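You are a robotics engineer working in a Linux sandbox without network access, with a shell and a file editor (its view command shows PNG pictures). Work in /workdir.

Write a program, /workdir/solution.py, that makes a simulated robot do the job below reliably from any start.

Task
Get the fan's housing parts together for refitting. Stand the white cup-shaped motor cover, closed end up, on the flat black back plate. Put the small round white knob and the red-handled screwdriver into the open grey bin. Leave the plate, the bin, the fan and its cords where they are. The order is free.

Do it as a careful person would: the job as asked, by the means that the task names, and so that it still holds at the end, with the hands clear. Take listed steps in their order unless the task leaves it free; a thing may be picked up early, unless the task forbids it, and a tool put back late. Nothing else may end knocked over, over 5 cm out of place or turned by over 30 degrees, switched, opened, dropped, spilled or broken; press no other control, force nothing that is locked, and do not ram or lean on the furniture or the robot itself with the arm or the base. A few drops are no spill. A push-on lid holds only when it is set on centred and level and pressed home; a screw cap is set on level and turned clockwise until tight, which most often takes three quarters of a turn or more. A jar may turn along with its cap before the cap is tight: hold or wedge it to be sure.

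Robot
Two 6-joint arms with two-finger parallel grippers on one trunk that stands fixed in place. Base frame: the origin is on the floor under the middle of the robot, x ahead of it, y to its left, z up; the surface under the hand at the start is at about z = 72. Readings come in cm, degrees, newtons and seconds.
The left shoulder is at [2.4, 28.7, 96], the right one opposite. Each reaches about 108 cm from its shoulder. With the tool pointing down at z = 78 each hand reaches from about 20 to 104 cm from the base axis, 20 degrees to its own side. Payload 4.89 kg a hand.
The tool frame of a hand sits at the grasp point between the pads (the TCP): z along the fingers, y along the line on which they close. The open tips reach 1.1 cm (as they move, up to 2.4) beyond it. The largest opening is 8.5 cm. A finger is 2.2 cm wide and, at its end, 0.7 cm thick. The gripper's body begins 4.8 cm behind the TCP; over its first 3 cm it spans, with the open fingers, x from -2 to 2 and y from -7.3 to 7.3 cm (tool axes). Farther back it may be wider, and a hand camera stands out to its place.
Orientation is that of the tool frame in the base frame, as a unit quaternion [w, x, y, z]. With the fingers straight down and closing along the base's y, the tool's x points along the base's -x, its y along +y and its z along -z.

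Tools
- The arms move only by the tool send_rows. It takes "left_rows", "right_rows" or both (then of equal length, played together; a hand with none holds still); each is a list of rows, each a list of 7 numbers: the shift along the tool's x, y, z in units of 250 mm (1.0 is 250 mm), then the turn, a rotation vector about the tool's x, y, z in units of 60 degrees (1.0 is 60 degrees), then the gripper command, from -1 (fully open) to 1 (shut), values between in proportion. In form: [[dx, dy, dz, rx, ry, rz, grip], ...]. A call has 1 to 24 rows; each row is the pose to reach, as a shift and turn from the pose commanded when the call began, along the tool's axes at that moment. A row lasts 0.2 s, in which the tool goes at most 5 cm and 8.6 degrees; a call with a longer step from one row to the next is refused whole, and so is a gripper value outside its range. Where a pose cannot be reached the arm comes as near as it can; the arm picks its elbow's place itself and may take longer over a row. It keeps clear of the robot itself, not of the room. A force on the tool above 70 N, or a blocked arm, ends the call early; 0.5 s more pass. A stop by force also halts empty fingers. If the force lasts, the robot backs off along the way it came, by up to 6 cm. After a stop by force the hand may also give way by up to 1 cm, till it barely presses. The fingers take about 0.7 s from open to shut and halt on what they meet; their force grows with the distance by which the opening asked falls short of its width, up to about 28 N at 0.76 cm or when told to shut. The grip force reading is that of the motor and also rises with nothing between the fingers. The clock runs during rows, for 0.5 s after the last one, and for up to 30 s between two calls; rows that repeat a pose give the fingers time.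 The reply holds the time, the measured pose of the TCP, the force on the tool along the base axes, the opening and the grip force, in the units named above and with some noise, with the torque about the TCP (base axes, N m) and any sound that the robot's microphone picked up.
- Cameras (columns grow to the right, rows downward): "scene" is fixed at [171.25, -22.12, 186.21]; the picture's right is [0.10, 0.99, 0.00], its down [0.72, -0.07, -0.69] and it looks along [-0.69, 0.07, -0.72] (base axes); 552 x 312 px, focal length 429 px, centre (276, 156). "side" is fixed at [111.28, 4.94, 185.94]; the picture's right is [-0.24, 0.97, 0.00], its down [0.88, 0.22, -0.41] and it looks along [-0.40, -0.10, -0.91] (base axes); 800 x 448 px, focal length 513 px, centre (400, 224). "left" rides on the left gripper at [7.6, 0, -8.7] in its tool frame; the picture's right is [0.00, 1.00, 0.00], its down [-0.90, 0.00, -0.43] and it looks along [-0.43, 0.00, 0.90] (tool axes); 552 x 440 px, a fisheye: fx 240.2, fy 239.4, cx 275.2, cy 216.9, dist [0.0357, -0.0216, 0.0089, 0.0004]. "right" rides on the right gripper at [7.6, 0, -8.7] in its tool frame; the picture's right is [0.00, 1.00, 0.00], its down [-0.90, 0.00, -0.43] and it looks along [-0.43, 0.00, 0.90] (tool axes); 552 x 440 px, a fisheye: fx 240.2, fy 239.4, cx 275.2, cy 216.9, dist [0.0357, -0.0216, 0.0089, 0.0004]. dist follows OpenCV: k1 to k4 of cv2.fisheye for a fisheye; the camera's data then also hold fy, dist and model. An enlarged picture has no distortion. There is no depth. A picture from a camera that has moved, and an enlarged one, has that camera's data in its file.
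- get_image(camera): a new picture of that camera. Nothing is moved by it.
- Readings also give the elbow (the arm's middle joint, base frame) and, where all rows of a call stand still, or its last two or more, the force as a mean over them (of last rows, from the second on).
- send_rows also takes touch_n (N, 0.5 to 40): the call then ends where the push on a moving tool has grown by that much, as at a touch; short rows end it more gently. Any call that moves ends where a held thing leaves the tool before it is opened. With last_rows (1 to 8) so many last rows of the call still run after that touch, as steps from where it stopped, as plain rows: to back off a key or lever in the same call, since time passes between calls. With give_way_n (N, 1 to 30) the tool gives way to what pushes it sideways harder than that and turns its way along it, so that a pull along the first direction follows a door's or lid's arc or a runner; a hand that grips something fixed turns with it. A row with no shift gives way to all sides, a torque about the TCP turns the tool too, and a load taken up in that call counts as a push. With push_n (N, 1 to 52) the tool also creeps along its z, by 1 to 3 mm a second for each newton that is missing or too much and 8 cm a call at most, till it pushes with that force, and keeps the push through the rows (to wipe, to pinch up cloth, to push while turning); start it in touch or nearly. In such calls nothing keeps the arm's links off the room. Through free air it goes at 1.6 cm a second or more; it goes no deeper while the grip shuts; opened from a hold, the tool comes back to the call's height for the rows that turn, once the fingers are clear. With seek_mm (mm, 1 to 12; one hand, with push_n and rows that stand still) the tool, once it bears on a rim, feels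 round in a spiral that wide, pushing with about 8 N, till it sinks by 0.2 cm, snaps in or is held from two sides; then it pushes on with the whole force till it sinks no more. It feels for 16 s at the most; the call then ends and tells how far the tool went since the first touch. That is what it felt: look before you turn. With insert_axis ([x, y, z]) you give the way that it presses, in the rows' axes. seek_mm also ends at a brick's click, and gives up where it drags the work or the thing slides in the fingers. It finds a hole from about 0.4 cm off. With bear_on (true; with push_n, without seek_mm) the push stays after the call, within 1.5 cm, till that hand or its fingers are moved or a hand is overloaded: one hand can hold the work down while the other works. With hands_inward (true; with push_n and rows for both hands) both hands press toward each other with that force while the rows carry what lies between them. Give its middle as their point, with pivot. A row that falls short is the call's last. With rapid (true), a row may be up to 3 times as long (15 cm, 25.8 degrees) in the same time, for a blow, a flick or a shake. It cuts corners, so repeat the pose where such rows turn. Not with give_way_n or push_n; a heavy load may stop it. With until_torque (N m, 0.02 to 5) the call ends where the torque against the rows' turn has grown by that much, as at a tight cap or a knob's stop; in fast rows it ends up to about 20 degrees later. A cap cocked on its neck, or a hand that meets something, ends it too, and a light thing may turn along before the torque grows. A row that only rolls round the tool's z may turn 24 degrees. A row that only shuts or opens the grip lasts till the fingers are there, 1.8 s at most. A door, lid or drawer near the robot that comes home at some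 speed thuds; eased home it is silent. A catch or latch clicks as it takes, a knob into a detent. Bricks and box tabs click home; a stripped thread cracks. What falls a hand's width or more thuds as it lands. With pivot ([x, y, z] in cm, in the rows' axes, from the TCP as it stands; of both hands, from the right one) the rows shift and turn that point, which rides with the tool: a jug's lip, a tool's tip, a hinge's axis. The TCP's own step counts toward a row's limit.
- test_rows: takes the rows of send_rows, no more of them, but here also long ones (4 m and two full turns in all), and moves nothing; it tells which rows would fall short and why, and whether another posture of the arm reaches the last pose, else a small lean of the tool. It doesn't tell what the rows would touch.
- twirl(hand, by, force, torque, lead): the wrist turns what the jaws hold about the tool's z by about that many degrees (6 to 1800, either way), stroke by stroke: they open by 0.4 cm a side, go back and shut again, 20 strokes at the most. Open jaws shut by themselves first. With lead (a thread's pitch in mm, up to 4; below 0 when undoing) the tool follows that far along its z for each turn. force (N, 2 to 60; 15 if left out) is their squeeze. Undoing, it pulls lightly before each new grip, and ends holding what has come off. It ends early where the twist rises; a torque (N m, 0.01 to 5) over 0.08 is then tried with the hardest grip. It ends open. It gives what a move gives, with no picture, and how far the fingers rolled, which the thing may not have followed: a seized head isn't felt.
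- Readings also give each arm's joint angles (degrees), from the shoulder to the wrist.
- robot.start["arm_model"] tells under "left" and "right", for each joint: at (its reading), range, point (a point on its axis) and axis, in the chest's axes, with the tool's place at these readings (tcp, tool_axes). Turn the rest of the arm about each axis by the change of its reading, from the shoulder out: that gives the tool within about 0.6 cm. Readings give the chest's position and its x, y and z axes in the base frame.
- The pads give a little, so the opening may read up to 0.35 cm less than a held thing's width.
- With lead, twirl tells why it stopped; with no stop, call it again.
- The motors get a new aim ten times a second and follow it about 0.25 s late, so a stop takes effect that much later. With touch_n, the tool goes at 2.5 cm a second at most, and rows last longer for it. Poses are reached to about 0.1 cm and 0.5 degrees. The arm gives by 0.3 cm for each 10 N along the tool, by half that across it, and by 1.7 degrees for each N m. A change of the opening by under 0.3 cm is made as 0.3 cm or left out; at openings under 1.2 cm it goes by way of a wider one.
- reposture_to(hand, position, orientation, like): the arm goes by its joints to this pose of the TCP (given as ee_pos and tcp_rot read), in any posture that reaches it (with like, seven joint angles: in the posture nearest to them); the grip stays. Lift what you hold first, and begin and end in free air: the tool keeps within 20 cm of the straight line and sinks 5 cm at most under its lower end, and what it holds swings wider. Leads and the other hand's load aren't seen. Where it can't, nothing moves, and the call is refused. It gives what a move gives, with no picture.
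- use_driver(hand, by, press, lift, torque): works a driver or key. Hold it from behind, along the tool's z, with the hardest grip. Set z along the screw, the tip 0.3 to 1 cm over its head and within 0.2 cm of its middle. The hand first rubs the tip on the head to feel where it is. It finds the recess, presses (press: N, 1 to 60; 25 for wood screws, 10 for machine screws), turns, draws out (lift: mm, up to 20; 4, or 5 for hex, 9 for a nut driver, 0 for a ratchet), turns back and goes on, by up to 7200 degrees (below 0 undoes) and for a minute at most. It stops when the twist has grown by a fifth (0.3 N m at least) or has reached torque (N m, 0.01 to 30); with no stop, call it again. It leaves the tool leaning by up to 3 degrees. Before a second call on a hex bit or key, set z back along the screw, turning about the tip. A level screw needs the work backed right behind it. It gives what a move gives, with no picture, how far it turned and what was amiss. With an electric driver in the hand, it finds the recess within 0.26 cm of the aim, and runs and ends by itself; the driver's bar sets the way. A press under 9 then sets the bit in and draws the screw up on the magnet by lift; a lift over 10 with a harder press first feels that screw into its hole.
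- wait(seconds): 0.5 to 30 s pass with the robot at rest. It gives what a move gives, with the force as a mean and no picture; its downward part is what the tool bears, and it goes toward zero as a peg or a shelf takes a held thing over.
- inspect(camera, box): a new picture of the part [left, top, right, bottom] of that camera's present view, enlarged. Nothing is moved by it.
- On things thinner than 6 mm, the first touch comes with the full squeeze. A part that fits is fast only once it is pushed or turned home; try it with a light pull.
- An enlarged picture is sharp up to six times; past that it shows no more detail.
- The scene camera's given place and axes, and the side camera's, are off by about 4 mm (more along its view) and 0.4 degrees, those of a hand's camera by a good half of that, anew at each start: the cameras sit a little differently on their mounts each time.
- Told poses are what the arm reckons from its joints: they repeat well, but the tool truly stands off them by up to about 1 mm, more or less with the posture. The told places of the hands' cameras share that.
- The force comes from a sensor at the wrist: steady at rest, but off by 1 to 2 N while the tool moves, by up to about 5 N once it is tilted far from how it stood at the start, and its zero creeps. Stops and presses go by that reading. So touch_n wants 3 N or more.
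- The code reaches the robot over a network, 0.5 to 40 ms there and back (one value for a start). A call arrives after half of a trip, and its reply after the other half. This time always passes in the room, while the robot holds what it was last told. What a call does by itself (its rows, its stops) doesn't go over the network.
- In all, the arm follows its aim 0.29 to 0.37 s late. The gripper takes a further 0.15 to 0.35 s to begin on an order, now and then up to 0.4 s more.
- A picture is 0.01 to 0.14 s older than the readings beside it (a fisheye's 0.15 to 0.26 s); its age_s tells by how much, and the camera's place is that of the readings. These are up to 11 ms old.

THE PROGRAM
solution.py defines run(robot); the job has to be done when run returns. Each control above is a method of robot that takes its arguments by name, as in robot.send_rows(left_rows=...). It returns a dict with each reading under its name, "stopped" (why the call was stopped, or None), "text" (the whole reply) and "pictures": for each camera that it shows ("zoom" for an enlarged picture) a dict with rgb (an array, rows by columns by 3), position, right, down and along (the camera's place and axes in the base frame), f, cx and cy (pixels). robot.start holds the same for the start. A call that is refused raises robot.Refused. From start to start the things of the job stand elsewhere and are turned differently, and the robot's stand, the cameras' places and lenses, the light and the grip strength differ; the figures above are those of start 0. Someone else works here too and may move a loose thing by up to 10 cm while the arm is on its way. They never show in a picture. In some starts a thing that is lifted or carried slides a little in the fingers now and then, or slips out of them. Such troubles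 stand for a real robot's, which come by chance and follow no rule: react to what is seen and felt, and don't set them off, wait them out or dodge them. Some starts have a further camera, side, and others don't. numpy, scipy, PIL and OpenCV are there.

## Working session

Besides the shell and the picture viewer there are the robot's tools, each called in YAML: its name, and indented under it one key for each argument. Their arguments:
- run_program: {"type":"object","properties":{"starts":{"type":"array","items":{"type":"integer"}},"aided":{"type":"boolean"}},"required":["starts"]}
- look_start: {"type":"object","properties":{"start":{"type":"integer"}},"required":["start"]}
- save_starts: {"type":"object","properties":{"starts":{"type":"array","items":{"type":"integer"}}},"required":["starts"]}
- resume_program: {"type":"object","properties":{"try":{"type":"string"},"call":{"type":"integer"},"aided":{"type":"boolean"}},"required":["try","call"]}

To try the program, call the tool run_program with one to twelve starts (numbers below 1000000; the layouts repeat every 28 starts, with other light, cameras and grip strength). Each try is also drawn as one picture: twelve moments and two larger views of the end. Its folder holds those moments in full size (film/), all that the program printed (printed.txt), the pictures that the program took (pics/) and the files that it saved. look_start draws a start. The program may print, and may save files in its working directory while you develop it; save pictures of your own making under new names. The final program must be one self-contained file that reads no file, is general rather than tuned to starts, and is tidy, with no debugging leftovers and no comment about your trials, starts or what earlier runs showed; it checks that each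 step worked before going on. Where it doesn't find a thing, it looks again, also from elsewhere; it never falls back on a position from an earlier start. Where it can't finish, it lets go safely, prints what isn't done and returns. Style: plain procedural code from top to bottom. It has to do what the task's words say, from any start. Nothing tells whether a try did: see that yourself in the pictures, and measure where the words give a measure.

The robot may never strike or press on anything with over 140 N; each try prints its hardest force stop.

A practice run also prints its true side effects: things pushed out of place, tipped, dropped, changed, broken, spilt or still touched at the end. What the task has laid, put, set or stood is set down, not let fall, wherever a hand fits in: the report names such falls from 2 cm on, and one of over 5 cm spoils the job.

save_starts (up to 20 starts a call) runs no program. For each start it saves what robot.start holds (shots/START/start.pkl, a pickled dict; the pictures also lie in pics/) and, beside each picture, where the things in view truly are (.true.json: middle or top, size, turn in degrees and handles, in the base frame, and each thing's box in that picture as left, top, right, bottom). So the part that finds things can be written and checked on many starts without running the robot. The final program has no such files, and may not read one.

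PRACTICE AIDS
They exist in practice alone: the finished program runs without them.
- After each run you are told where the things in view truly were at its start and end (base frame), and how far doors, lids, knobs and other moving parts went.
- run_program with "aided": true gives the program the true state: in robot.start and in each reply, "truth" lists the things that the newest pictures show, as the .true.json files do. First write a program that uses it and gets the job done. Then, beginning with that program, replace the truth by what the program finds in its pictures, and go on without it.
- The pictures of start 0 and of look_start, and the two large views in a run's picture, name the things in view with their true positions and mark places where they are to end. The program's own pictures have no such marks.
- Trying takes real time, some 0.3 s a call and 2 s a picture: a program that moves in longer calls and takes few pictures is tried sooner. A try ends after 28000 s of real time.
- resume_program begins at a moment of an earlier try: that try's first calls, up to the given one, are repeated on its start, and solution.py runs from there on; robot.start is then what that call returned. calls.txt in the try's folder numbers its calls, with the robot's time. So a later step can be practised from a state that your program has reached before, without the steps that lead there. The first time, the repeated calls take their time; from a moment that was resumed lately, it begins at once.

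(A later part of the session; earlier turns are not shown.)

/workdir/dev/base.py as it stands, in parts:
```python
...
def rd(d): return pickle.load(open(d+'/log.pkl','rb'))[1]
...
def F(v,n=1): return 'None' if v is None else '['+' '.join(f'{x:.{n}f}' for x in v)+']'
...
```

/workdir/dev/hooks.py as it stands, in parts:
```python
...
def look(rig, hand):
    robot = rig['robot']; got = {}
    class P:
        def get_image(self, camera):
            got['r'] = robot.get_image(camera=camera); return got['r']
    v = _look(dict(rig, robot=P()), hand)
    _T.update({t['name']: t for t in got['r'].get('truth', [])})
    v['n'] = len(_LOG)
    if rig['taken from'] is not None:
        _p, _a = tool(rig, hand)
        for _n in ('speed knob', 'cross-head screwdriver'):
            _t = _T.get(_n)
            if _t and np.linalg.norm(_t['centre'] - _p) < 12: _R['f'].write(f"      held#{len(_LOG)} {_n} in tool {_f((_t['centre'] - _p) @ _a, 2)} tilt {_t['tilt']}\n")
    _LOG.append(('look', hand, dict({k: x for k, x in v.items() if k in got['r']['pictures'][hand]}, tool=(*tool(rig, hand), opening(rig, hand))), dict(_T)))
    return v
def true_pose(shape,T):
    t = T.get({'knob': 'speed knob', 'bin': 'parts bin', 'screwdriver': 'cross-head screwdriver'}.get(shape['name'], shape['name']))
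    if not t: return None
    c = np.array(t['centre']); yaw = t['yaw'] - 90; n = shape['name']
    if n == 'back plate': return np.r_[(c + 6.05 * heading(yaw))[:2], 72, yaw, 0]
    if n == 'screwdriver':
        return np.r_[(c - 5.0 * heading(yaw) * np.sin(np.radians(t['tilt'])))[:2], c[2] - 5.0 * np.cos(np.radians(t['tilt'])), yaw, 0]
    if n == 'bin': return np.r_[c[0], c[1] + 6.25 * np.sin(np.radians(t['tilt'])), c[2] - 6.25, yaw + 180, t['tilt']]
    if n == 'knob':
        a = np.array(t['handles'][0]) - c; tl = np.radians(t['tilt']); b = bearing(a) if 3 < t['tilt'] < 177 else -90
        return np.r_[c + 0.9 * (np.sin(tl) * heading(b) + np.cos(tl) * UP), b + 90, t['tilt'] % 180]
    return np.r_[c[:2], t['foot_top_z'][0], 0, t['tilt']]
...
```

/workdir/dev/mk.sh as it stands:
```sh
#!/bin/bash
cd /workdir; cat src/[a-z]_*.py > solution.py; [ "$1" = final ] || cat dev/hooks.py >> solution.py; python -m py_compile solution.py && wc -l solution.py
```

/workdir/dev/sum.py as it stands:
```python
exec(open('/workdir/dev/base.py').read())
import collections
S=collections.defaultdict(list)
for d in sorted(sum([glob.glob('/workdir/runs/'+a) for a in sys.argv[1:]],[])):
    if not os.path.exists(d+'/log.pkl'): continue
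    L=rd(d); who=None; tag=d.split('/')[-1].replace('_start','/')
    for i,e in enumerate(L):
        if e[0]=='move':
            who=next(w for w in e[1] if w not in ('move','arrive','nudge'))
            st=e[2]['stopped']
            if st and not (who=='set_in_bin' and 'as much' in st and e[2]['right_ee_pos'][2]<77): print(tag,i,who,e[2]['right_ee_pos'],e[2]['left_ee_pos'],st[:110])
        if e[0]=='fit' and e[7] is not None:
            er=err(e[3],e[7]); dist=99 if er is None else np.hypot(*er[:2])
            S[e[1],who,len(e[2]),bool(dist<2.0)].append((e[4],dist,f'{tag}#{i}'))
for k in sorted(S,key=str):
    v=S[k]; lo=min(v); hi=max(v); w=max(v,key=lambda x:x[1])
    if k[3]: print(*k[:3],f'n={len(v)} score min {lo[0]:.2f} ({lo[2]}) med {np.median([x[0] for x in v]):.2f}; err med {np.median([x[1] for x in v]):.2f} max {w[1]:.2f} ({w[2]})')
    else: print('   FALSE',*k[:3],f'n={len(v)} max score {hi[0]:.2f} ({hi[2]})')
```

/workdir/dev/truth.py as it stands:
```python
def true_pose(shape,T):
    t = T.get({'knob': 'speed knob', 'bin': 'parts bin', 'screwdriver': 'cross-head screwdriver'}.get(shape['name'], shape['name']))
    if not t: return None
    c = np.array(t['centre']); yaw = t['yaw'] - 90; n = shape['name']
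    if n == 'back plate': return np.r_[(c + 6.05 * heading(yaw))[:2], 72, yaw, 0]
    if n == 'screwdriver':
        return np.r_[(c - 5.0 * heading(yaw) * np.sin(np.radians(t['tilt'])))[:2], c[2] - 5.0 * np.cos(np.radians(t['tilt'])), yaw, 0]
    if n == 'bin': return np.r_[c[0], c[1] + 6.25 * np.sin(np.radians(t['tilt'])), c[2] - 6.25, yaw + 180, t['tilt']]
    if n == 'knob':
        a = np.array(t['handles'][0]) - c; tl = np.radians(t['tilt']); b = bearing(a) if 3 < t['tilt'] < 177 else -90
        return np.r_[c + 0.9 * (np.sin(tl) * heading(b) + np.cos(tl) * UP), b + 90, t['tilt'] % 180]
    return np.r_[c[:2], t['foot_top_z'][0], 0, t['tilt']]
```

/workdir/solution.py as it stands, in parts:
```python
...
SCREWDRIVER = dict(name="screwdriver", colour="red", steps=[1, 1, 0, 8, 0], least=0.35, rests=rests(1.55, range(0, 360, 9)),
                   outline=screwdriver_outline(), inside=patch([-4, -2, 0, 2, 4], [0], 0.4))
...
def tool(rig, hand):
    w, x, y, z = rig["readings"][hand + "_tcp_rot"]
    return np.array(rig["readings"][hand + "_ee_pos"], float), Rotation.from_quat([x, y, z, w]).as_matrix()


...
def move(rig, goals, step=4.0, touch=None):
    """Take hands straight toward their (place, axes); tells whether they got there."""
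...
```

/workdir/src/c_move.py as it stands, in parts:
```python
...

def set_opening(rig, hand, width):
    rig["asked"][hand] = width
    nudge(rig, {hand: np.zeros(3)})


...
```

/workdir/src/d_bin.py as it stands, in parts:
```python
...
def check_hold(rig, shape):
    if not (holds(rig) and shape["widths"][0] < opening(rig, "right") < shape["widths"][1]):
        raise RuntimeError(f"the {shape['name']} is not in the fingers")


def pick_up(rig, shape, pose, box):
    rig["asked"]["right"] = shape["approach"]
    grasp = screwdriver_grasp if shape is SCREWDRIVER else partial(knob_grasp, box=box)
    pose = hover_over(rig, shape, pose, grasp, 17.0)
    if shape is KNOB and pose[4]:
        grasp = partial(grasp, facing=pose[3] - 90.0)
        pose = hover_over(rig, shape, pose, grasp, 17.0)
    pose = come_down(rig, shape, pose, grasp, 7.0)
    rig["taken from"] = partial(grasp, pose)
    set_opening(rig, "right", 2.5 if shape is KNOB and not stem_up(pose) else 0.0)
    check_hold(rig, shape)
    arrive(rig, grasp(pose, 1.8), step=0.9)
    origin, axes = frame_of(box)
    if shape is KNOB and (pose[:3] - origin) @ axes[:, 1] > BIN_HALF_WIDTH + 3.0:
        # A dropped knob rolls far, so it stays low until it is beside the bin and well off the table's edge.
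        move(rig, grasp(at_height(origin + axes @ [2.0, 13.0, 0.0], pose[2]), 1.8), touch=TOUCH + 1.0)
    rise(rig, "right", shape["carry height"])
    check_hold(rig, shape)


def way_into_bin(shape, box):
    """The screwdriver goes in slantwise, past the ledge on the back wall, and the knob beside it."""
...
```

```bash
cd /workdir; cat > dev/knobtrack.py <<'E'
exec(open('/workdir/dev/base.py').read())
for d in sorted(sum([glob.glob('/workdir/runs/'+a) for a in sys.argv[1:]],[])):
    L=rd(d); last=None; out=[]; b=None
    for i,e in enumerate(L):
        if e[0] in('move','look'):
            t=e[3].get('speed knob'); b=e[3].get('parts bin',b)
            if t and b and (last is None or np.linalg.norm(np.subtract(t['centre'],last))>0.5):
                out.append(F(np.subtract(t['centre'],[*b['centre'][:2],72]))+f"t{t['tilt']}"); last=t['centre']
        if e[0]=='move' and e[1][1]=='set_opening' and e[1][2]=='pick_up': out.append(f"grip z{e[2]['right_ee_pos'][2]-72:.1f} w{e[2]['right_gripper_width']}")
    print(d.split('/')[-1],' '.join(out))
E
python dev/knobtrack.py '024*'; python dev/sum.py '024*'; grep -A30 "pick_up/hover_over" runs/024_start5/trace.txt | sed -n 32,100p | cut -c1-170
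```

```text
024_start1 [-3.0 21.3 1.7]t0 grip z2.6 w3.12 grip z2.0 w6.08 [-0.1 22.0 1.7]t180 grip z3.6 w0.96 [-1.2 2.3 17.2]t169 [-0.9 2.9 2.5]t178
024_start2 [-12.1 22.4 1.7]t0 grip z2.7 w3.13 grip z2.0 w6.11 [1.1 10.9 1.7]t180 grip z3.7 w0.97 [-1.0 3.3 17.4]t163 [-0.7 3.8 2.5]t178
024_start23 [-10.3 17.0 1.7]t0 grip z2.5 w3.12 [-5.4 15.7 1.9]t176 grip z3.6 w0.91 [1.6 14.7 1.7]t180 grip z3.6 w0.89 [-1.2 2.5 17.2]t167 [-0.8 3.3 2.5]t178
024_start44 [-14.4 19.2 1.7]t0 grip z2.5 w3.12 grip z2.0 w6.16 [-0.8 17.4 1.6]t41 grip z2.0 w6.08 [-1.8 1.7 18.8]t33 [-1.5 2.5 2.3]t40
024_start5 [-10.3 14.2 1.7]t0 grip z2.6 w3.12 grip z2.0 w6.12 [6.7 20.6 2.1]t170 grip z3.6 w3.43 [-2.5 2.1 17.7]t169 [-2.2 3.0 2.4]t178
024_start6 [2.2 12.6 1.7]t0 grip z2.7 w3.12 grip z2.1 w6.12 [-16.1 19.3 1.7]t180 grip z3.6 w0.92 [-1.2 3.1 17.2]t170 [-1.1 3.2 2.4]t178
back plate find 1 n=6 score min 0.82 (024/5#104) med 0.84; err med 0.27 max 0.40 (024/23#117)
back plate view_plate 1 n=19 score min 0.64 (024/2#177) med 0.83; err med 0.20 max 0.44 (024/6#136)
bin find 1 n=6 score min 0.58 (024/5#3) med 0.66; err med 0.25 max 0.42 (024/44#3)
bin set_in_bin 1 n=12 score min 0.45 (024/1#25) med 0.54; err med 0.18 max 0.66 (024/1#25)
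bin view_bin 2 n=31 score min 0.47 (024/2#36) med 0.57; err med 0.16 max 0.43 (024/5#93)
knob come_down 1 n=14 score min 0.53 (024/5#74) med 0.64; err med 0.13 max 0.30 (024/23#51)
knob find 1 n=14 score min 0.53 (024/44#45) med 0.79; err med 0.46 max 1.11 (024/2#45)
knob hover_over 1 n=14 score min 0.61 (024/23#86) med 0.69; err med 0.17 max 0.63 (024/44#74)
knob view_bin 2 n=6 score min 0.53 (024/2#94) med 0.70; err med 0.13 max 0.49 (024/44#100)
motor cover come_down 1 n=6 score min 0.62 (024/23#133) med 0.77; err med 0.23 max 0.32 (024/6#123)
motor cover come_down 2 n=7 score min 0.47 (024/6#145) med 0.53; err med 0.23 max 0.56 (024/2#143)
motor cover find 1 n=22 score min 0.45 (024/5#98) med 0.60; err med 0.32 max 0.70 (024/23#184)
motor cover hover_over 1 n=6 score min 0.68 (024/6#120) med 0.72; err med 0.32 max 0.43 (024/44#119)
motor cover hover_over 2 n=7 score min 0.46 (024/44#141) med 0.56; err med 0.25 max 0.62 (024/44#141)
   FALSE motor cover view_plate 1 n=1 max score 0.19 (024/44#110)
motor cover view_plate 1 n=18 score min 0.38 (024/2#104) med 0.66; err med 0.32 max 0.77 (024/23#120)
screwdriver come_down 1 n=6 score min 0.57 (024/44#17) med 0.58; err med 0.09 max 0.15 (024/2#17)
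screwdriver find 1 n=6 score min 0.72 (024/2#11) med 0.74; err med 0.43 max 0.69 (024/6#11)
screwdriver hover_over 1 n=6 score min 0.64 (024/5#14) med 0.67; err med 0.12 max 0.19 (024/2#14)
screwdriver view_bin 2 n=6 score min 0.54 (024/2#37) med 0.59; err med 0.24 max 0.52 (024/5#37)
83.6 come_down/arrive R[47.2 -30.9 75.0] F[-0.2 -0.4 0.1] w8.51 
85.1 pick_up/come_down R[47.1 -30.6 74.0] F[0.1 -0.4 0.0] w8.51 
87.0 pick_up/set_opening R[47.2 -30.7 74.0] F[0.0 0.3 1.3] w6.12 
88.4 pick_up/arrive R[47.1 -30.7 75.8] F[-0.3 -0.4 -0.5] w6.12 
94.2 bring_to_bin/pick_up R[59.3 -31.8 75.7] F[-0.7 -0.5 -0.3] w6.12 
96.1 rise/rise R[59.3 -29.6 91.0] F[-0.4 -0.5 -0.5] w6.12 
101.4 bring_to_bin/back_out R[59.3 -29.6 91.0] F[-0.1 -0.5 -0.3] w2.53 
103.3 let_go/set_opening R[59.3 -29.6 91.0] F[-0.5 -0.1 0.1] w3.81 
104.3 rise/rise R[59.3 -29.1 94.0] F[0.2 -0.5 -0.6] w3.81 
108.0 bring_to_bin/view_bin R[65.5 -44.7 99.0] F[0.1 -0.2 0.2] w8.51 
110.0 bring_to_bin/view_bin R[49.5 -44.9 101.0] F[0.0 -0.4 0.0] w8.51 
      see#65 bin [57.5 -44.7 72.3 1.1 3.4] score 0.57 err [0.11 -0.06 -0.05 0.06 0.40] 2.1s
114.1 bring_to_bin/find R[51.9 -26.0 112.0] F[0.0 -0.9 -0.4] w8.51 
      see#68 knob [63.8 -24.6 74.7 -3.7 0.0] score 0.73 err [-0.48 -0.23 1.44 -93.75 -170.00] 3.8s
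120.7 pick_up/hover_over R[63.7 -24.7 91.0] F[0.0 -0.3 -0.1] w8.51 
      see#71 knob [64.2 -24.5 72.8 -2.7 0.0] score 0.63 err [-0.02 -0.11 -0.36 -92.70 -170.00] 0.5s
125.4 come_down/arrive R[64.2 -24.5 82.6] F[0.1 -0.5 -0.4] w8.51 
      see#74 knob [64.3 -24.6 72.8 -2.4 0.0] score 0.53 err [0.03 -0.16 -0.36 -92.40 -170.00] 0.5s
129.3 come_down/arrive R[64.3 -24.5 76.7] F[0.1 -0.6 -0.5] w8.51 
130.8 pick_up/come_down R[64.3 -24.5 75.5] F[0.5 -0.2 -0.1] w8.51 
132.8 pick_up/set_opening R[64.3 -24.5 75.6] F[0.5 -0.2 0.4] w3.43 
134.3 pick_up/arrive R[64.3 -24.6 77.3] F[0.5 -0.7 -0.6] w3.43 
138.7 bring_to_bin/pick_up R[59.2 -31.7 77.4] F[0.1 -0.5 -0.1] w3.43 
140.4 rise/rise R[59.2 -29.6 91.0] F[-0.1 -1.0 -0.6] w3.43 
142.3 set_in_bin/arrive R[56.0 -42.9 91.2] F[0.4 0.0 -0.6] w3.43 
      held#82 speed knob in tool [-0.07 -1.28 1.27] tilt 169
      see#83 bin [57.6 -44.3 72.3 1.2 3.4] score 0.56 err [0.15 0.34 -0.05 0.25 0.40] 0.3s
149.1 bring_to_bin/set_in_bin R[55.9 -42.1 77.4] F[0.3 -0.4 -0.7] w3.43 
150.7 bring_to_bin/set_in_bin R[55.9 -42.0 76.2] F[0.8 0.0 -0.6] w3.43 stopped in row 6 (right hand): the force on the tool changed by as much as was asked; the commanded
152.4 let_go/set_opening R[55.9 -42.0 76.2] F[0.6 -0.2 0.0] w4.73 
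154.9 bring_to_bin/back_out R[56.0 -42.8 91.2] F[0.7 0.1 -0.8] w4.73 
156.0 rise/rise R[55.5 -43.0 94.0] F[0.5 -0.1 -0.7] w4.73 
159.9 bring_to_bin/view_bin R[65.5 -44.6 99.0] F[-0.5 -0.9 -0.1] w8.51 
161.9 bring_to_bin/view_bin R[49.5 -44.8 101.0] F[0.5 -0.6 -0.6] w8.51 
      see#93 bin [57.3 -45.0 72.3 0.6 -0.3] score 0.51 err [0.05 -0.43 -0.05 -0.38 -2.30] 1.7s
      see#94 knob [55.1 -41.9 73.9 129.5 -3.0] score 0.68 err [-0.03 -0.11 0.44 129.45 -181.00] 1.4s
166.6 bring_to_plate/park R[48.0 -30.0 112.1] F[0.6 -0.8 -0.4] w8.51 
167.9 bring_to_plate/find L[52.0 28.0 112.0] F[-0.7 -0.6 0.0] w8.51 
      see#98 motor cover [48.3 18.3 72.0 0.0 0.0] score 0.45 err [0.05 -0.31 0.00 0.00 0.00] 0.7s
170.3 bring_to_plate/find L[60.0 18.0 109.9] F[-0.9 -0.1 0.0] w8.51 
      see#101 motor cover [48.1 18.3 72.0 0.0 0.0] score 0.71 err [-0.17 -0.33 0.00 0.00 0.00] 0.8s
172.7 view_plate/find L[52.0 28.0 112.0] F[0.0 -0.4 -0.4] w8.51 
      see#104 back plate [44.9 -5.2 72.0 188.4 0.0] score 0.82 err [0.02 -0.28 0.00 0.44 0.00] 0.6s
176.0 bring_to_plate/view_plate L[60.7 -3.4 104.1] F[-0.3 0.1 -0.2] w8.51 
      see#107 motor cover [48.1 18.3 72.0 0.0 0.0] score 0.51 err [-0.17 -0.26 0.00 0.00 0.00] 0.1s
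```

```bash
cd /workdir; sed -i 's/origin + axes @ \[2.0, 13.0, 0.0\]/origin + axes @ [3.0, 13.0, 0.0]/' src/d_bin.py; dev/mk.sh; cat >> solution.py <<'E'

_set = set_in_bin
_DROP = {}
import random
def set_in_bin(rig, shape, box):
    if shape["name"] not in _DROP:
        _DROP[shape["name"]] = 1
        share = random.Random(int(abs(box[0] * 1000))).choice([0.0, 0.3, 0.5, 0.7, 0.85, 1.0] if shape is SCREWDRIVER else [0.4, 0.55, 0.7, 1.0])
        print("test drop", shape["name"], share)
        here = tool(rig, "right"); goal = way_into_bin(shape, box)[0]["right"]
        move(rig, {"right": (here[0] + share * (goal[0] - here[0]), goal[1] if share > 0.6 else here[1])})
        r = rig["robot"].send_rows(right_rows=[[0,0,0,0,0,0,-1]]*3)
        rig["readings"] = rig["robot"].send_rows(right_rows=[[0,0,0,0,0,0,1.0 - 2.0 * rig["asked"]["right"] / 8.5]]*3)
        check_hold(rig, shape)
    _set(rig, shape, box)
def bring_to_plate(rig): return True
E
```

```text
910 solution.py
```

run_program:
  starts: [7,9,11,12,14,15,16,17]
  aided: true

```text
start 7: the program ran to its end; ended at 165 s after 77 calls; force stops 0; side effects: screwdriver was dropped, not set down; cross-head screwdriver was let fall 19 cm into its place; picture: runs/025_start7/film.png
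truly, at the start (base frame, cm): motor cover middle [58.4, 40.1, 79.3], turned -149.0 degrees; back plate middle [50.9, 0.1, 72.4], turned -12.0 degrees; speed knob middle [48.8, -21.7, 73.7], turned 147.0 degrees; parts bin middle [62.4, -35.1, 78.7], turned -89.0 degrees; cross-head screwdriver middle [92.5, -14.4, 73.3], turned 93.0 degrees
truly, at the end (base frame, cm): motor cover middle [58.4, 40.1, 79.3], turned -149.0 degrees; back plate middle [51.2, 0.2, 72.4], turned -13.0 degrees; speed knob middle [61.3, -32.2, 74.5], turned 22.0 degrees; parts bin middle [62.3, -34.7, 78.6], turned -88.0 degrees; cross-head screwdriver middle [63.2, -37.5, 74.0], turned 74.0 degrees
truly, parts that move: fan base turns from -8 (shut) to 25 (open) degrees: 0 at the start, 0 to 0 on the way, 0 at the end; fan rotor turns from 0 (shut) to 360 (open) degrees: 0 at the start, 0 to 0 on the way, 0 at the end; swivel neck turns from -40 (shut) to 40 (open) degrees: -24.6 at the start, -24.6 to -24.6 on the way, -24.6 at the end
test drop screwdriver 1.0
screwdriver: the screwdriver is not in the fingers
test drop knob 0.55
knob: the knob is not in the fingers
Done.

start 9: the program ran to its end; ended at 154 s after 79 calls; force stops 0; side effects: speed knob was dropped, not set down; speed knob was let fall 16 cm into its place; picture: runs/025_start9/film.png
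truly, at the start (base frame, cm): motor cover middle [43.4, 39.9, 79.3], turned 6.0 degrees; back plate middle [49.4, 3.2, 72.4], turned 112.0 degrees; speed knob middle [41.6, -20.0, 73.7], turned 112.0 degrees; parts bin middle [57.4, -35.1, 78.7], turned -89.0 degrees; cross-head screwdriver middle [87.5, -14.4, 73.3], turned 93.0 degrees; front guard middle [94.3, 12.9, 93.0], turned 18.0 degrees; pivot bolt middle [73.3, 8.9, 72.5], turned -93.0 degrees; fan rotor middle [96.5, 12.8, 89.9], turned to 0.0 degrees (shut 0.0, open 360.0)
truly, at the end (base frame, cm): motor cover middle [43.4, 39.9, 79.3], turned 6.0 degrees; back plate middle [49.4, 3.2, 72.4], turned 112.0 degrees; speed knob middle [65.7, -37.2, 74.9], turned -8.0 degrees; parts bin middle [57.5, -35.0, 78.6], turned -89.0 degrees; cross-head screwdriver middle [57.7, -37.2, 73.9], turned -51.0 degrees
truly, parts that move: fan rotor turns from 0 (shut) to 360 (open) degrees: 0 at the start, 0 to 0 on the way, 0 at the end; fan base turns from -8 (shut) to 25 (open) degrees: 0 at the start, 0 to 0 on the way, 0 at the end; swivel neck turns from -40 (shut) to 40 (open) degrees: -24.6 at the start, -24.6 to -24.6 on the way, -24.6 at the end; clamp screw turns from 0 (shut) to 1440 (open) degrees: 720 at the start, 720 to 720 on the way, 720 at the end
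test drop screwdriver 0.5
screwdriver: the screwdriver is not in the fingers
test drop knob 0.7
knob: the knob is not in the fingers
Done.

start 11: the program ran to its end; ended at 151 s after 77 calls; force stops 0; side effects: screwdriver was dropped, not set down; cross-head screwdriver was let fall 19 cm into its place; picture: runs/025_start11/film.png
truly, at the start (base frame, cm): motor cover middle [53.8, 49.6, 79.3], turned -99.0 degrees; back plate middle [64.3, 18.9, 72.4], turned -14.0 degrees; speed knob middle [53.8, -4.5, 73.7], turned -16.0 degrees; parts bin middle [62.4, -30.1, 78.7], turned -89.0 degrees; cross-head screwdriver middle [92.5, -9.4, 73.3], turned 93.0 degrees; pivot bolt middle [78.3, 13.9, 72.5], turned -93.0 degrees; front guard middle [99.3, 17.9, 93.0], turned 18.0 degrees
truly, at the end (base frame, cm): motor cover middle [53.8, 49.6, 79.3], turned -99.0 degrees; back plate middle [64.3, 18.9, 72.4], turned -14.0 degrees; speed knob middle [62.5, -26.6, 74.6], turned -74.0 degrees; parts bin middle [62.5, -30.0, 78.6], turned -89.0 degrees; cross-head screwdriver middle [62.8, -35.3, 73.8], turned -92.0 degrees
truly, parts that move: clamp screw turns from 0 (shut) to 1440 (open) degrees: 720 at the start, 720 to 720 on the way, 720 at the end; fan rotor turns from 0 (shut) to 360 (open) degrees: 0 at the start, 0 to 0 on the way, 0 at the end; fan base turns from -8 (shut) to 25 (open) degrees: 0 at the start, 0 to 0 on the way, 0 at the end; swivel neck turns from -40 (shut) to 40 (open) degrees: -24.6 at the start, -24.6 to -24.6 on the way, -24.6 at the end
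test drop screwdriver 0.85
screwdriver: the screwdriver is not in the fingers
test drop knob 0.4
knob: the knob is not in the fingers
Done.

start 12: the program ran to its end; ended at 200 s after 101 calls; force stops 0; side effects: none; picture: runs/025_start12/film.png
truly, at the start (base frame, cm): motor cover middle [48.6, 35.5, 79.3], turned -144.0 degrees; back plate middle [49.4, 8.5, 72.4], turned 166.0 degrees; speed knob middle [47.1, -15.7, 73.7], turned -29.0 degrees; parts bin middle [57.4, -30.1, 78.7], turned -89.0 degrees; cross-head screwdriver middle [87.5, -9.4, 73.3], turned 93.0 degrees; pivot bolt middle [73.3, 13.9, 72.5], turned -93.0 degrees
truly, at the end (base frame, cm): motor cover middle [48.6, 35.5, 79.3], turned -144.0 degrees; back plate middle [49.4, 8.5, 72.4], turned 166.0 degrees; speed knob middle [56.4, -26.5, 74.5], turned 149.0 degrees; parts bin middle [57.3, -29.8, 78.6], turned -89.0 degrees; cross-head screwdriver middle [57.5, -32.2, 74.0], turned 73.0 degrees
truly, parts that move: fan rotor turns from 0 (shut) to 360 (open) degrees: 0 at the start, 0 to 0 on the way, 0 at the end; fan base turns from -8 (shut) to 25 (open) degrees: 0 at the start, 0 to 0 on the way, 0 at the end; swivel neck turns from -40 (shut) to 40 (open) degrees: -24.6 at the start, -24.6 to -24.6 on the way, -24.6 at the end
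test drop screwdriver 0.5
screwdriver: the screwdriver is not in the fingers
test drop knob 0.4
knob: the knob is not in the fingers
Done.

start 14: the program ran to its end; ended at 218 s after 109 calls; force stops 0; side effects: fan cord was pushed out of place; speed knob was dropped, not set down; speed knob was let fall 14 cm into its place; picture: runs/025_start14/film.png
truly, at the start (base frame, cm): motor cover middle [69.7, 32.1, 79.3], turned -38.0 degrees; back plate middle [59.9, 0.7, 72.4], turned 30.0 degrees; speed knob middle [67.3, -25.2, 73.7], turned 152.0 degrees; parts bin middle [67.4, -40.1, 78.7], turned -89.0 degrees; cross-head screwdriver middle [97.5, -19.4, 73.3], turned 93.0 degrees
truly, at the end (base frame, cm): motor cover middle [69.7, 32.1, 79.3], turned -38.0 degrees; back plate middle [59.9, 0.7, 72.4], turned 30.0 degrees; speed knob middle [69.4, -41.3, 74.0], turned 41.0 degrees; parts bin middle [65.9, -42.4, 78.2], turned -85.0 degrees; cross-head screwdriver middle [66.1, -44.2, 73.7], turned -105.0 degrees
truly, parts that move: clamp screw turns from 0 (shut) to 1440 (open) degrees: 720 at the start, 720 to 720 on the way, 720 at the end; fan rotor turns from 0 (shut) to 360 (open) degrees: 0 at the start, 0 to 7.6 on the way, 7.6 at the end; fan base turns from -8 (shut) to 25 (open) degrees: 0 at the start, 0 to 0 on the way, 0 at the end; swivel neck turns from -40 (shut) to 40 (open) degrees: -24.6 at the start, -24.6 to -24.3 on the way, -24.3 at the end; swing pull slides from 0 (shut) to 12 (open) mm: -0 at the start, -0 to -0 on the way, -0 at the end; speed pull slides from 0 (shut) to 12 (open) mm: -0 at the start, -0 to -0 on the way, -0 at the end
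test drop screwdriver 0.0
screwdriver: the screwdriver is not in the fingers
screwdriver: the screwdriver met something on its way into the bin
test drop knob 0.7
knob: the knob is not in the fingers
Done.

start 15: the program ran to its end; ended at 169 s after 96 calls; force stops 0; side effects: speed knob was dropped, not set down; screwdriver was dropped, not set down; speed knob was let fall 16 cm into its place; cross-head screwdriver was let fall 20 cm into its place; picture: runs/025_start15/film.png
truly, at the start (base frame, cm): motor cover middle [58.4, 40.1, 79.3], turned -97.0 degrees; back plate middle [64.8, 14.7, 72.4], turned 159.0 degrees; speed knob middle [72.3, -14.7, 73.7], turned -140.0 degrees; parts bin middle [72.4, -30.1, 78.7], turned -89.0 degrees; cross-head screwdriver middle [102.5, -9.4, 73.3], turned 93.0 degrees
truly, at the end (base frame, cm): motor cover middle [58.4, 40.1, 79.3], turned -97.0 degrees; back plate middle [64.8, 14.7, 72.4], turned 159.0 degrees; speed knob middle [65.2, -29.1, 74.1], turned 171.0 degrees; parts bin middle [71.8, -30.0, 78.5], turned -86.0 degrees; cross-head screwdriver middle [83.3, -16.2, 73.8], turned 120.0 degrees
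truly, parts that move: clamp screw turns from 0 (shut) to 1440 (open) degrees: 720 at the start, 720 to 720 on the way, 720 at the end; fan base turns from -8 (shut) to 25 (open) degrees: 0 at the start, 0 to 0 on the way, 0 at the end; fan rotor turns from 0 (shut) to 360 (open) degrees: 0 at the start, 0 to 0 on the way, 0 at the end; swivel neck turns from -40 (shut) to 40 (open) degrees: -24.6 at the start, -24.6 to -24.6 on the way, -24.6 at the end
test drop screwdriver 0.5
screwdriver: the screwdriver is not in the fingers
screwdriver: stopped in row 5 (right hand): the force on the tool changed by as much as was asked; the commanded pose now lies on the row's line, as far along as the tool got
screwdriver: stopped in row 5 (right hand): the force on the tool changed by as much as was asked; the commanded pose now lies on the row's line, as far along as the tool got
screwdriver: stopped in row 6 (right hand): the force on the tool changed by as much as was asked; the commanded pose now lies on the row's line, as far along as the tool got
screwdriver: stopped in row 5 (right hand): the force on the tool changed by as much as was asked; the commanded pose now lies on the row's line, as far along as the tool got
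test drop knob 1.0
knob: the knob is not in the fingers
Not done: screwdriver

start 16: the program ran to its end; ended at 169 s after 98 calls; force stops 0; side effects: speed knob was dropped, not set down; screwdriver was dropped, not set down; speed knob was let fall 17 cm into its place; cross-head screwdriver was let fall 20 cm into its place; picture: runs/025_start16/film.png
truly, at the start (base frame, cm): motor cover middle [61.0, 24.0, 79.3], turned -65.0 degrees; back plate middle [43.1, -0.9, 72.4], turned 3.0 degrees; speed knob middle [43.0, -20.9, 73.7], turned -3.0 degrees; parts bin middle [57.4, -40.1, 78.7], turned -89.0 degrees; cross-head screwdriver middle [87.5, -19.4, 73.3], turned 93.0 degrees; front guard middle [94.3, 7.9, 93.0], turned 18.0 degrees; swing cord toggle middle [81.1, -25.0, 72.5], turned -98.0 degrees; pivot bolt middle [73.3, 3.9, 72.5], turned -93.0 degrees; pivot nut middle [75.0, 7.1, 72.3], turned -70.0 degrees
truly, at the end (base frame, cm): motor cover middle [61.0, 24.0, 79.3], turned -65.0 degrees; back plate middle [43.1, -0.9, 72.4], turned 3.0 degrees; speed knob middle [65.1, -45.3, 74.0], turned 123.0 degrees; parts bin middle [57.4, -40.8, 78.2], turned -92.0 degrees; cross-head screwdriver middle [67.0, -32.6, 74.0], turned 75.0 degrees
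truly, parts that move: fan base turns from -8 (shut) to 25 (open) degrees: 0 at the start, 0 to 0 on the way, 0 at the end; fan rotor turns from 0 (shut) to 360 (open) degrees: 0 at the start, 0 to 0 on the way, 0 at the end; swivel neck turns from -40 (shut) to 40 (open) degrees: -24.6 at the start, -24.6 to -24.6 on the way, -24.6 at the end; speed switch turns from 0 (shut) to 360 (open) degrees: -0 at the start, -0 to -0 on the way, -0 at the end; clamp screw turns from 0 (shut) to 1440 (open) degrees: 720 at the start, 720 to 720 on the way, 720 at the end
test drop screwdriver 0.5
screwdriver: the screwdriver is not in the fingers
screwdriver: stopped in row 6 (right hand): the force on the tool changed by as much as was asked; the commanded pose now lies on the row's line, as far along as the tool got
screwdriver: stopped in row 6 (right hand): the force on the tool changed by as much as was asked; the commanded pose now lies on the row's line, as far along as the tool got
screwdriver: stopped in row 6 (right hand): the force on the tool changed by as much as was asked; the commanded pose now lies on the row's line, as far along as the tool got
screwdriver: stopped in row 6 (right hand): the force on the tool changed by as much as was asked; the commanded pose now lies on the row's line, as far along as the tool got
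test drop knob 0.7
knob: the knob is not in the fingers
Not done: screwdriver

start 17: the program ran to its end; ended at 102 s after 54 calls; force stops 0; side effects: speed knob was dropped, not set down; screwdriver was dropped, not set down; speed knob was let fall 15 cm into its place; cross-head screwdriver was let fall 20 cm into its place; picture: runs/025_start17/film.png
truly, at the start (base frame, cm): motor cover middle [50.9, 53.9, 79.3], turned -74.0 degrees; back plate middle [50.8, 15.7, 72.4], turned 113.0 degrees; speed knob middle [44.8, -15.3, 73.7], turned -135.0 degrees; parts bin middle [57.4, -30.1, 78.7], turned -89.0 degrees; cross-head screwdriver middle [87.5, -9.4, 73.3], turned 93.0 degrees
truly, at the end (base frame, cm): motor cover middle [50.9, 53.9, 79.3], turned -74.0 degrees; back plate middle [50.8, 15.7, 72.4], turned 113.0 degrees; speed knob middle [55.0, -30.5, 74.5], turned 88.0 degrees; parts bin middle [57.5, -29.9, 78.6], turned -88.0 degrees; cross-head screwdriver middle [57.4, -35.3, 73.8], turned -91.0 degrees
truly, parts that move: fan base turns from -8 (shut) to 25 (open) degrees: 0 at the start, 0 to 0 on the way, 0 at the end; fan rotor turns from 0 (shut) to 360 (open) degrees: 0 at the start, 0 to 0 on the way, 0 at the end; swivel neck turns from -40 (shut) to 40 (open) degrees: -24.6 at the start, -24.6 to -24.6 on the way, -24.6 at the end
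test drop screwdriver 1.0
screwdriver: the screwdriver is not in the fingers
test drop knob 0.7
knob: the knob is not in the fingers
Done.
```

```bash
cd /workdir; for s in 14 15 16; do echo == $s; sed -n '18,75p' runs/025_start$s/trace.txt | grep -v "view_bin\|see#.* bin" | cut -c1-150; done
```

```text
== 14
35.5 bring_to_bin/set_in_bin R[86.2 -20.1 95.5] F[-0.5 0.3 -2.5] w3.12 
41.4 bring_to_bin/back_out R[86.2 -20.1 95.5] F[-0.5 0.8 -1.4] w0.0 
43.1 let_go/set_opening R[86.2 -20.1 95.5] F[-0.5 0.8 -1.3] w1.29 
      see#31 screwdriver None score 0.00 0.0s
50.7 bring_to_bin/find R[51.9 -26.0 112.0] F[0.1 -0.4 -0.4] w8.47 
      see#34 screwdriver [88.1 -16.1 73.5 -4.2 0.0] score 0.78 err [-9.92 0.57 -0.01 179.80 0.00] 0.2s
54.6 pick_up/hover_over R[83.2 -15.7 91.0] F[-1.1 0.6 -1.2] w5.21 
      see#37 screwdriver [88.0 -16.0 73.5 -3.5 0.0] score 0.65 err [-9.96 0.66 -0.01 -179.50 0.00] 0.1s
59.7 come_down/arrive R[85.8 -15.9 81.3] F[-0.9 0.7 -0.8] w5.21 
      see#40 screwdriver [87.7 -15.9 73.5 356.3 0.0] score 0.62 err [-10.24 0.70 -0.01 -179.70 0.00] 0.2s
63.1 come_down/arrive R[87.2 -15.9 75.5] F[-0.9 0.3 -1.0] w5.21 
64.4 pick_up/come_down R[87.4 -16.0 74.6] F[-1.0 0.8 -0.6] w5.21 
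66.3 pick_up/set_opening R[87.4 -15.9 74.7] F[-1.6 1.3 2.3] w3.12 
67.6 pick_up/arrive R[87.0 -16.0 76.1] F[-0.7 0.7 -2.4] w3.12 
69.7 pick_up/rise R[81.5 -15.6 95.4] F[2.0 -1.2 -4.7] w3.12 
73.0 set_in_bin/arrive R[61.0 -41.8 95.1] F[3.8 3.7 -4.0] w3.12 
      held#47 cross-head screwdriver in tool [-5.02 0.05 2.89] tilt 94
78.4 set_in_bin/set_in_bin R[61.0 -41.2 85.0] F[0.1 1.8 -0.8] w3.12 stopped in row 8 (right hand): the force on the tool changed by as much as was ask
79.7 bring_to_bin/back_out R[61.0 -41.2 85.0] F[0.3 0.7 -1.2] w3.12 
81.8 bring_to_bin/back_out R[61.0 -41.9 95.1] F[-1.1 0.4 -2.8] w3.12 
83.2 back_out/rise R[59.0 -41.7 103.0] F[-1.0 0.4 -2.6] w3.12 
86.5 back_out/arrive R[79.7 -15.4 101.3] F[-1.2 0.8 -2.2] w3.12 
95.0 bring_to_bin/back_out R[85.0 -15.8 82.7] F[-0.9 0.5 -1.4] w3.12 
99.5 bring_to_bin/back_out R[87.5 -16.0 74.6] F[-0.9 0.3 -0.3] w3.12 stopped in row 10 (right hand): the force on the tool changed by as much as was a
101.2 let_go/set_opening R[87.5 -16.0 74.6] F[-1.2 0.3 -1.1] w4.45 
103.3 back_out/rise R[82.1 -15.7 94.0] F[-1.0 0.5 -1.4] w4.45 
      see#68 screwdriver None score 0.00 0.0s
116.7 bring_to_bin/find R[52.0 -26.0 112.0] F[-0.1 -0.5 -0.5] w8.51 
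      see#71 screwdriver [88.1 -16.1 73.5 -4.3 0.0] score 0.74 err [-10.07 0.51 -0.01 179.70 0.00] 0.2s
120.7 pick_up/hover_over R[83.1 -15.7 90.9] F[-1.4 0.7 -0.8] w5.24 
      see#74 screwdriver [88.2 -16.1 73.5 356.1 0.0] score 0.58 err [-9.94 0.56 -0.01 -179.90 0.00] 0.1s
125.8 come_down/arrive R[86.1 -16.0 81.2] F[-1.3 1.1 -0.7] w5.24 
      see#77 screwdriver [88.2 -16.0 73.5 -4.3 0.0] score 0.54 err [-10.03 0.61 -0.01 179.70 0.00] 0.2s
129.3 come_down/arrive R[87.6 -16.0 75.5] F[-1.3 0.3 -0.9] w5.24 
130.7 pick_up/come_down R[87.9 -16.0 74.5] F[-1.2 0.3 -1.0] w5.24 
132.4 pick_up/set_opening R[87.9 -16.0 74.5] F[-1.7 0.1 -1.0] w3.12 
133.7 pick_up/arrive R[87.4 -15.9 76.2] F[-0.9 0.6 -2.7] w3.12 
135.8 pick_up/rise R[81.8 -15.6 95.5] F[-0.8 0.6 -2.7] w3.12 
139.3 set_in_bin/arrive R[59.7 -44.5 95.0] F[-0.9 0.8 -2.3] w3.12 
      held#84 cross-head screwdriver in tool [-4.76 0.05 2.74] tilt 94
145.3 set_in_bin/set_in_bin R[59.6 -43.7 83.1] F[-1.3 0.7 -1.6] w3.12 
147.2 set_in_bin/set_in_bin R[61.0 -43.5 81.1] F[-0.9 0.4 -1.4] w3.12 
150.0 set_in_bin/set_in_bin R[61.0 -43.1 76.2] F[-1.0 0.5 -2.0] w3.12 
151.7 set_in_bin/set_in_bin R[61.0 -43.1 75.0] F[-0.9 0.6 0.0] w3.12 stopped in row 6 (right hand): the force on the tool changed by as much as was as
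153.6 let_go/set_opening R[61.0 -43.0 75.0] F[-1.0 0.6 -0.4] w4.41 
156.7 bring_to_bin/back_out R[59.8 -44.5 95.1] F[-0.9 0.6 -1.6] w4.41 
== 15
35.9 bring_to_bin/set_in_bin R[78.9 -21.0 95.3] F[-0.4 0.5 -1.7] w3.12 
41.8 bring_to_bin/back_out R[78.9 -21.1 95.3] F[-0.4 0.6 -0.7] w0.0 
43.5 let_go/set_opening R[78.9 -21.1 95.3] F[-0.2 0.2 -0.8] w1.27 
      see#31 screwdriver [77.7 -18.4 73.5 16.7 0.0] score 0.41 err [0.39 0.14 -0.21 -1.30 0.00] 0.3s
51.5 bring_to_bin/find R[52.0 -26.0 112.0] F[0.2 0.2 -0.1] w8.53 
      see#34 screwdriver [77.6 -18.9 73.5 19.1 0.0] score 0.74 err [0.21 -0.32 -0.18 1.10 0.00] 0.2s
54.9 pick_up/hover_over R[72.9 -20.5 90.9] F[-0.9 -0.7 -0.4] w5.2 
      see#37 screwdriver [77.4 -18.7 73.5 19.2 0.0] score 0.68 err [0.08 -0.13 -0.18 1.20 0.00] 0.2s
57.7 come_down/arrive R[73.9 -20.1 87.3] F[0.2 1.3 0.1] w5.2 stopped in row 5 (right hand): the force on the tool changed by as much as was asked; the
59.0 back_out/rise R[72.0 -20.7 93.9] F[-0.4 -0.4 -2.1] w5.2 
      see#45 screwdriver [77.9 -18.4 73.9 18.6 0.0] score 0.42 err [0.25 0.05 0.25 -1.40 0.00] 0.4s
67.7 bring_to_bin/find R[52.0 -26.0 112.0] F[0.6 0.1 -0.1] w8.53 
      see#48 screwdriver [78.0 -18.6 73.5 20.8 0.0] score 0.74 err [0.41 -0.23 -0.08 0.80 0.00] 0.2s
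71.0 pick_up/hover_over R[73.4 -20.3 90.8] F[-0.6 -0.1 -0.3] w5.2 
      see#51 screwdriver [77.7 -18.5 73.5 20.6 0.0] score 0.74 err [0.15 -0.08 -0.08 0.60 0.00] 0.1s
73.8 come_down/arrive R[74.3 -19.9 87.2] F[-0.3 1.2 1.0] w5.25 stopped in row 5 (right hand): the force on the tool changed by as much as was asked; t
75.3 back_out/rise R[72.4 -20.6 94.0] F[-0.4 0.1 -1.2] w5.2 
      see#59 screwdriver [78.9 -17.5 73.4 17.3 0.0] score 0.38 err [0.54 0.37 -0.25 -6.70 0.00] 0.2s
83.2 bring_to_bin/find R[52.0 -26.0 112.0] F[0.0 0.0 -0.7] w8.53 
      see#62 screwdriver [78.7 -18.1 73.5 24.2 0.0] score 0.75 err [0.39 -0.26 -0.08 0.20 0.00] 0.3s
86.6 pick_up/hover_over R[74.3 -20.3 90.9] F[-0.3 -0.3 -0.8] w5.2 
      see#65 screwdriver [78.5 -18.0 73.5 24.9 0.0] score 0.73 err [0.15 -0.16 -0.08 0.90 0.00] 0.1s
89.3 come_down/arrive R[75.1 -19.6 87.2] F[-0.2 0.0 0.4] w5.2 stopped in row 6 (right hand): the force on the tool changed by as much as was asked; th
90.8 back_out/rise R[73.3 -20.5 94.0] F[-0.4 -0.3 -1.3] w5.2 
      see#73 screwdriver [78.9 -17.7 73.5 20.5 0.0] score 0.42 err [0.31 0.08 -0.09 -3.50 0.00] 0.2s
99.0 bring_to_bin/find R[52.1 -25.9 112.1] F[-0.4 -0.3 -0.3] w8.53 
      see#76 screwdriver [78.8 -18.1 73.5 24.2 0.0] score 0.75 err [0.25 -0.26 -0.08 0.20 0.00] 0.5s
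102.3 pick_up/hover_over R[74.3 -20.0 90.9] F[-0.6 -0.2 -0.8] w5.2 
      see#79 screwdriver [78.6 -17.9 73.5 24.5 0.0] score 0.74 err [0.04 -0.11 -0.08 0.50 0.00] 0.1s
105.1 come_down/arrive R[75.2 -19.5 87.0] F[-1.4 0.7 -0.4] w5.2 stopped in row 5 (right hand): the force on the tool changed by as much as was asked; 
106.6 back_out/rise R[73.3 -20.4 94.1] F[-0.6 -0.3 -1.2] w5.2 
      see#87 screwdriver [79.1 -17.2 73.2 16.3 0.0] score 0.38 err [0.44 0.60 -0.51 -7.70 0.00] 0.3s
115.1 bring_to_bin/find R[52.0 -26.1 112.1] F[0.7 0.1 -0.5] w8.53 
      see#90 screwdriver [79.0 -18.2 73.5 23.5 0.0] score 0.76 err [0.42 -0.38 -0.16 -0.50 0.00] 0.2s
123.7 bring_to_bin/find R[52.0 -26.1 112.0] F[0.7 0.1 -0.3] w8.53 
      see#98 knob [73.4 -14.6 72.8 -4.0 0.0] score 0.77 err [1.11 0.12 -1.75 -4.05 0.00] 3.2s
130.3 pick_up/hover_over R[73.4 -14.6 92.5] F[0.0 -0.4 0.1] w8.53 
      see#101 knob [72.2 -14.8 74.7 -4.4 0.0] score 0.70 err [-0.10 -0.09 0.05 -4.35 0.00] 0.4s
136.2 come_down/arrive R[72.3 -14.8 81.0] F[0.4 -0.1 -0.3] w8.53 
      see#104 knob [72.3 -14.7 74.7 -2.1 0.0] score 0.66 err [-0.01 -0.03 0.05 -2.10 0.00] 0.6s
== 16
34.3 bring_to_bin/set_in_bin R[63.9 -31.1 95.3] F[0.3 -0.6 -1.4] w3.14 
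39.7 bring_to_bin/back_out R[63.9 -31.1 95.3] F[0.2 -0.7 -0.7] w0.0 
41.4 let_go/set_opening R[63.9 -31.1 95.3] F[0.2 -0.7 -0.8] w1.28 
      see#31 screwdriver [62.0 -29.0 74.1 183.2 0.0] score 0.36 err [-1.00 0.27 0.26 178.20 0.00] 0.9s
49.0 bring_to_bin/find R[52.0 -25.9 111.9] F[0.6 -0.7 -0.4] w8.51 
      see#34 screwdriver [63.2 -29.4 73.5 2.1 0.0] score 0.72 err [0.16 -0.15 -0.29 -2.90 0.00] 0.4s
51.6 pick_up/hover_over R[58.3 -29.6 90.9] F[0.4 -2.2 -0.3] w5.25 
      see#37 screwdriver [64.0 -29.1 73.5 2.6 0.0] score 0.65 err [0.99 0.16 -0.29 -2.40 0.00] 0.1s
54.6 come_down/arrive R[59.9 -29.4 86.7] F[-0.2 0.2 1.8] w5.25 stopped in row 6 (right hand): the force on the tool changed by as much as was asked; t
56.0 back_out/rise R[57.7 -29.5 93.9] F[0.6 -1.2 -0.7] w5.25 
      see#45 screwdriver [63.7 -28.8 73.9 9.0 0.0] score 0.44 err [-0.03 -0.05 0.16 -1.00 0.00] 0.3s
63.1 bring_to_bin/find R[52.1 -26.0 112.0] F[0.3 -0.8 -0.7] w8.51 
      see#48 screwdriver [63.8 -29.0 73.5 7.6 0.0] score 0.74 err [0.10 -0.27 -0.19 -2.40 0.00] 0.2s
65.8 pick_up/hover_over R[58.9 -29.7 90.9] F[0.0 -0.5 0.4] w5.25 
      see#51 screwdriver [64.1 -28.6 73.5 8.1 0.0] score 0.61 err [0.39 0.13 -0.19 -1.90 0.00] 0.1s
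68.7 come_down/arrive R[60.1 -29.4 86.6] F[-0.3 -1.3 -0.2] w5.25 stopped in row 6 (right hand): the force on the tool changed by as much as was asked;
70.1 back_out/rise R[58.1 -29.6 94.1] F[0.8 -1.3 -0.8] w5.25 
      see#59 screwdriver [59.1 -29.7 73.6 352.9 0.0] score 0.08 err [-2.79 1.65 -0.39 7.90 0.00] 1.0s
77.6 bring_to_bin/find R[51.9 -26.0 112.1] F[-0.3 -1.2 -0.5] w8.51 
      see#62 screwdriver [62.1 -31.4 73.5 342.4 0.0] score 0.56 err [0.24 -0.04 -0.41 -2.60 0.00] 0.3s
80.3 pick_up/hover_over R[57.4 -29.9 90.9] F[-0.1 -1.6 0.2] w5.25 
      see#65 screwdriver [61.4 -30.9 73.5 342.7 0.0] score 0.45 err [-0.50 0.46 -0.41 -2.30 0.00] 0.4s
83.2 come_down/arrive R[58.3 -30.0 86.4] F[0.4 -0.7 0.4] w5.25 stopped in row 6 (right hand): the force on the tool changed by as much as was asked; t
84.6 back_out/rise R[56.2 -29.3 94.0] F[-0.4 -1.5 0.3] w5.25 
      see#73 screwdriver [61.3 -30.2 74.1 179.0 0.0] score 0.13 err [-0.54 1.16 0.12 -166.00 0.00] 0.3s
92.1 bring_to_bin/find R[52.0 -26.0 112.0] F[0.0 -0.1 -0.6] w8.51 
      see#76 screwdriver [62.1 -31.3 73.5 345.7 0.0] score 0.62 err [0.21 0.01 -0.41 0.70 0.00] 0.4s
94.8 pick_up/hover_over R[57.3 -30.2 91.0] F[0.4 -1.3 -0.1] w5.25 
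      see#79 screwdriver [61.7 -31.0 73.5 341.9 0.0] score 0.41 err [-0.21 0.26 -0.41 -3.10 0.00] 0.1s
97.7 come_down/arrive R[58.4 -30.2 86.6] F[-0.2 -0.2 -0.2] w5.18 stopped in row 6 (right hand): the force on the tool changed by as much as was asked;
99.2 back_out/rise R[56.3 -29.7 94.0] F[0.4 -1.7 -0.7] w5.25 
      see#87 screwdriver [55.8 -28.9 74.0 349.5 0.0] score 0.10 err [-6.21 2.27 0.14 5.50 0.00] 0.2s
106.8 bring_to_bin/find R[52.0 -26.0 112.0] F[0.7 -0.6 -0.6] w8.51 
      see#90 screwdriver [62.1 -31.0 73.5 -14.8 0.0] score 0.52 err [0.12 0.12 -0.29 1.20 0.00] 0.2s
114.7 bring_to_bin/find R[52.0 -25.9 112.0] F[-0.1 -1.3 0.4] w8.51 
      see#98 knob [42.9 -21.1 74.7 5.2 0.0] score 0.43 err [-0.08 -0.18 0.05 5.25 0.00] 4.3s
119.3 bring_to_bin/find R[51.9 -40.1 110.0] F[0.7 -0.8 -0.2] w8.51 
      see#101 knob [42.9 -20.5 72.8 -0.9 0.0] score 0.70 err [-0.12 0.36 -1.75 -0.90 0.00] 3.5s
125.8 pick_up/hover_over R[42.9 -20.4 92.6] F[0.3 -1.0 0.2] w8.51 
      see#104 knob [42.9 -21.0 74.7 -7.2 0.0] score 0.67 err [-0.08 -0.05 0.05 -7.20 0.00] 0.4s
```

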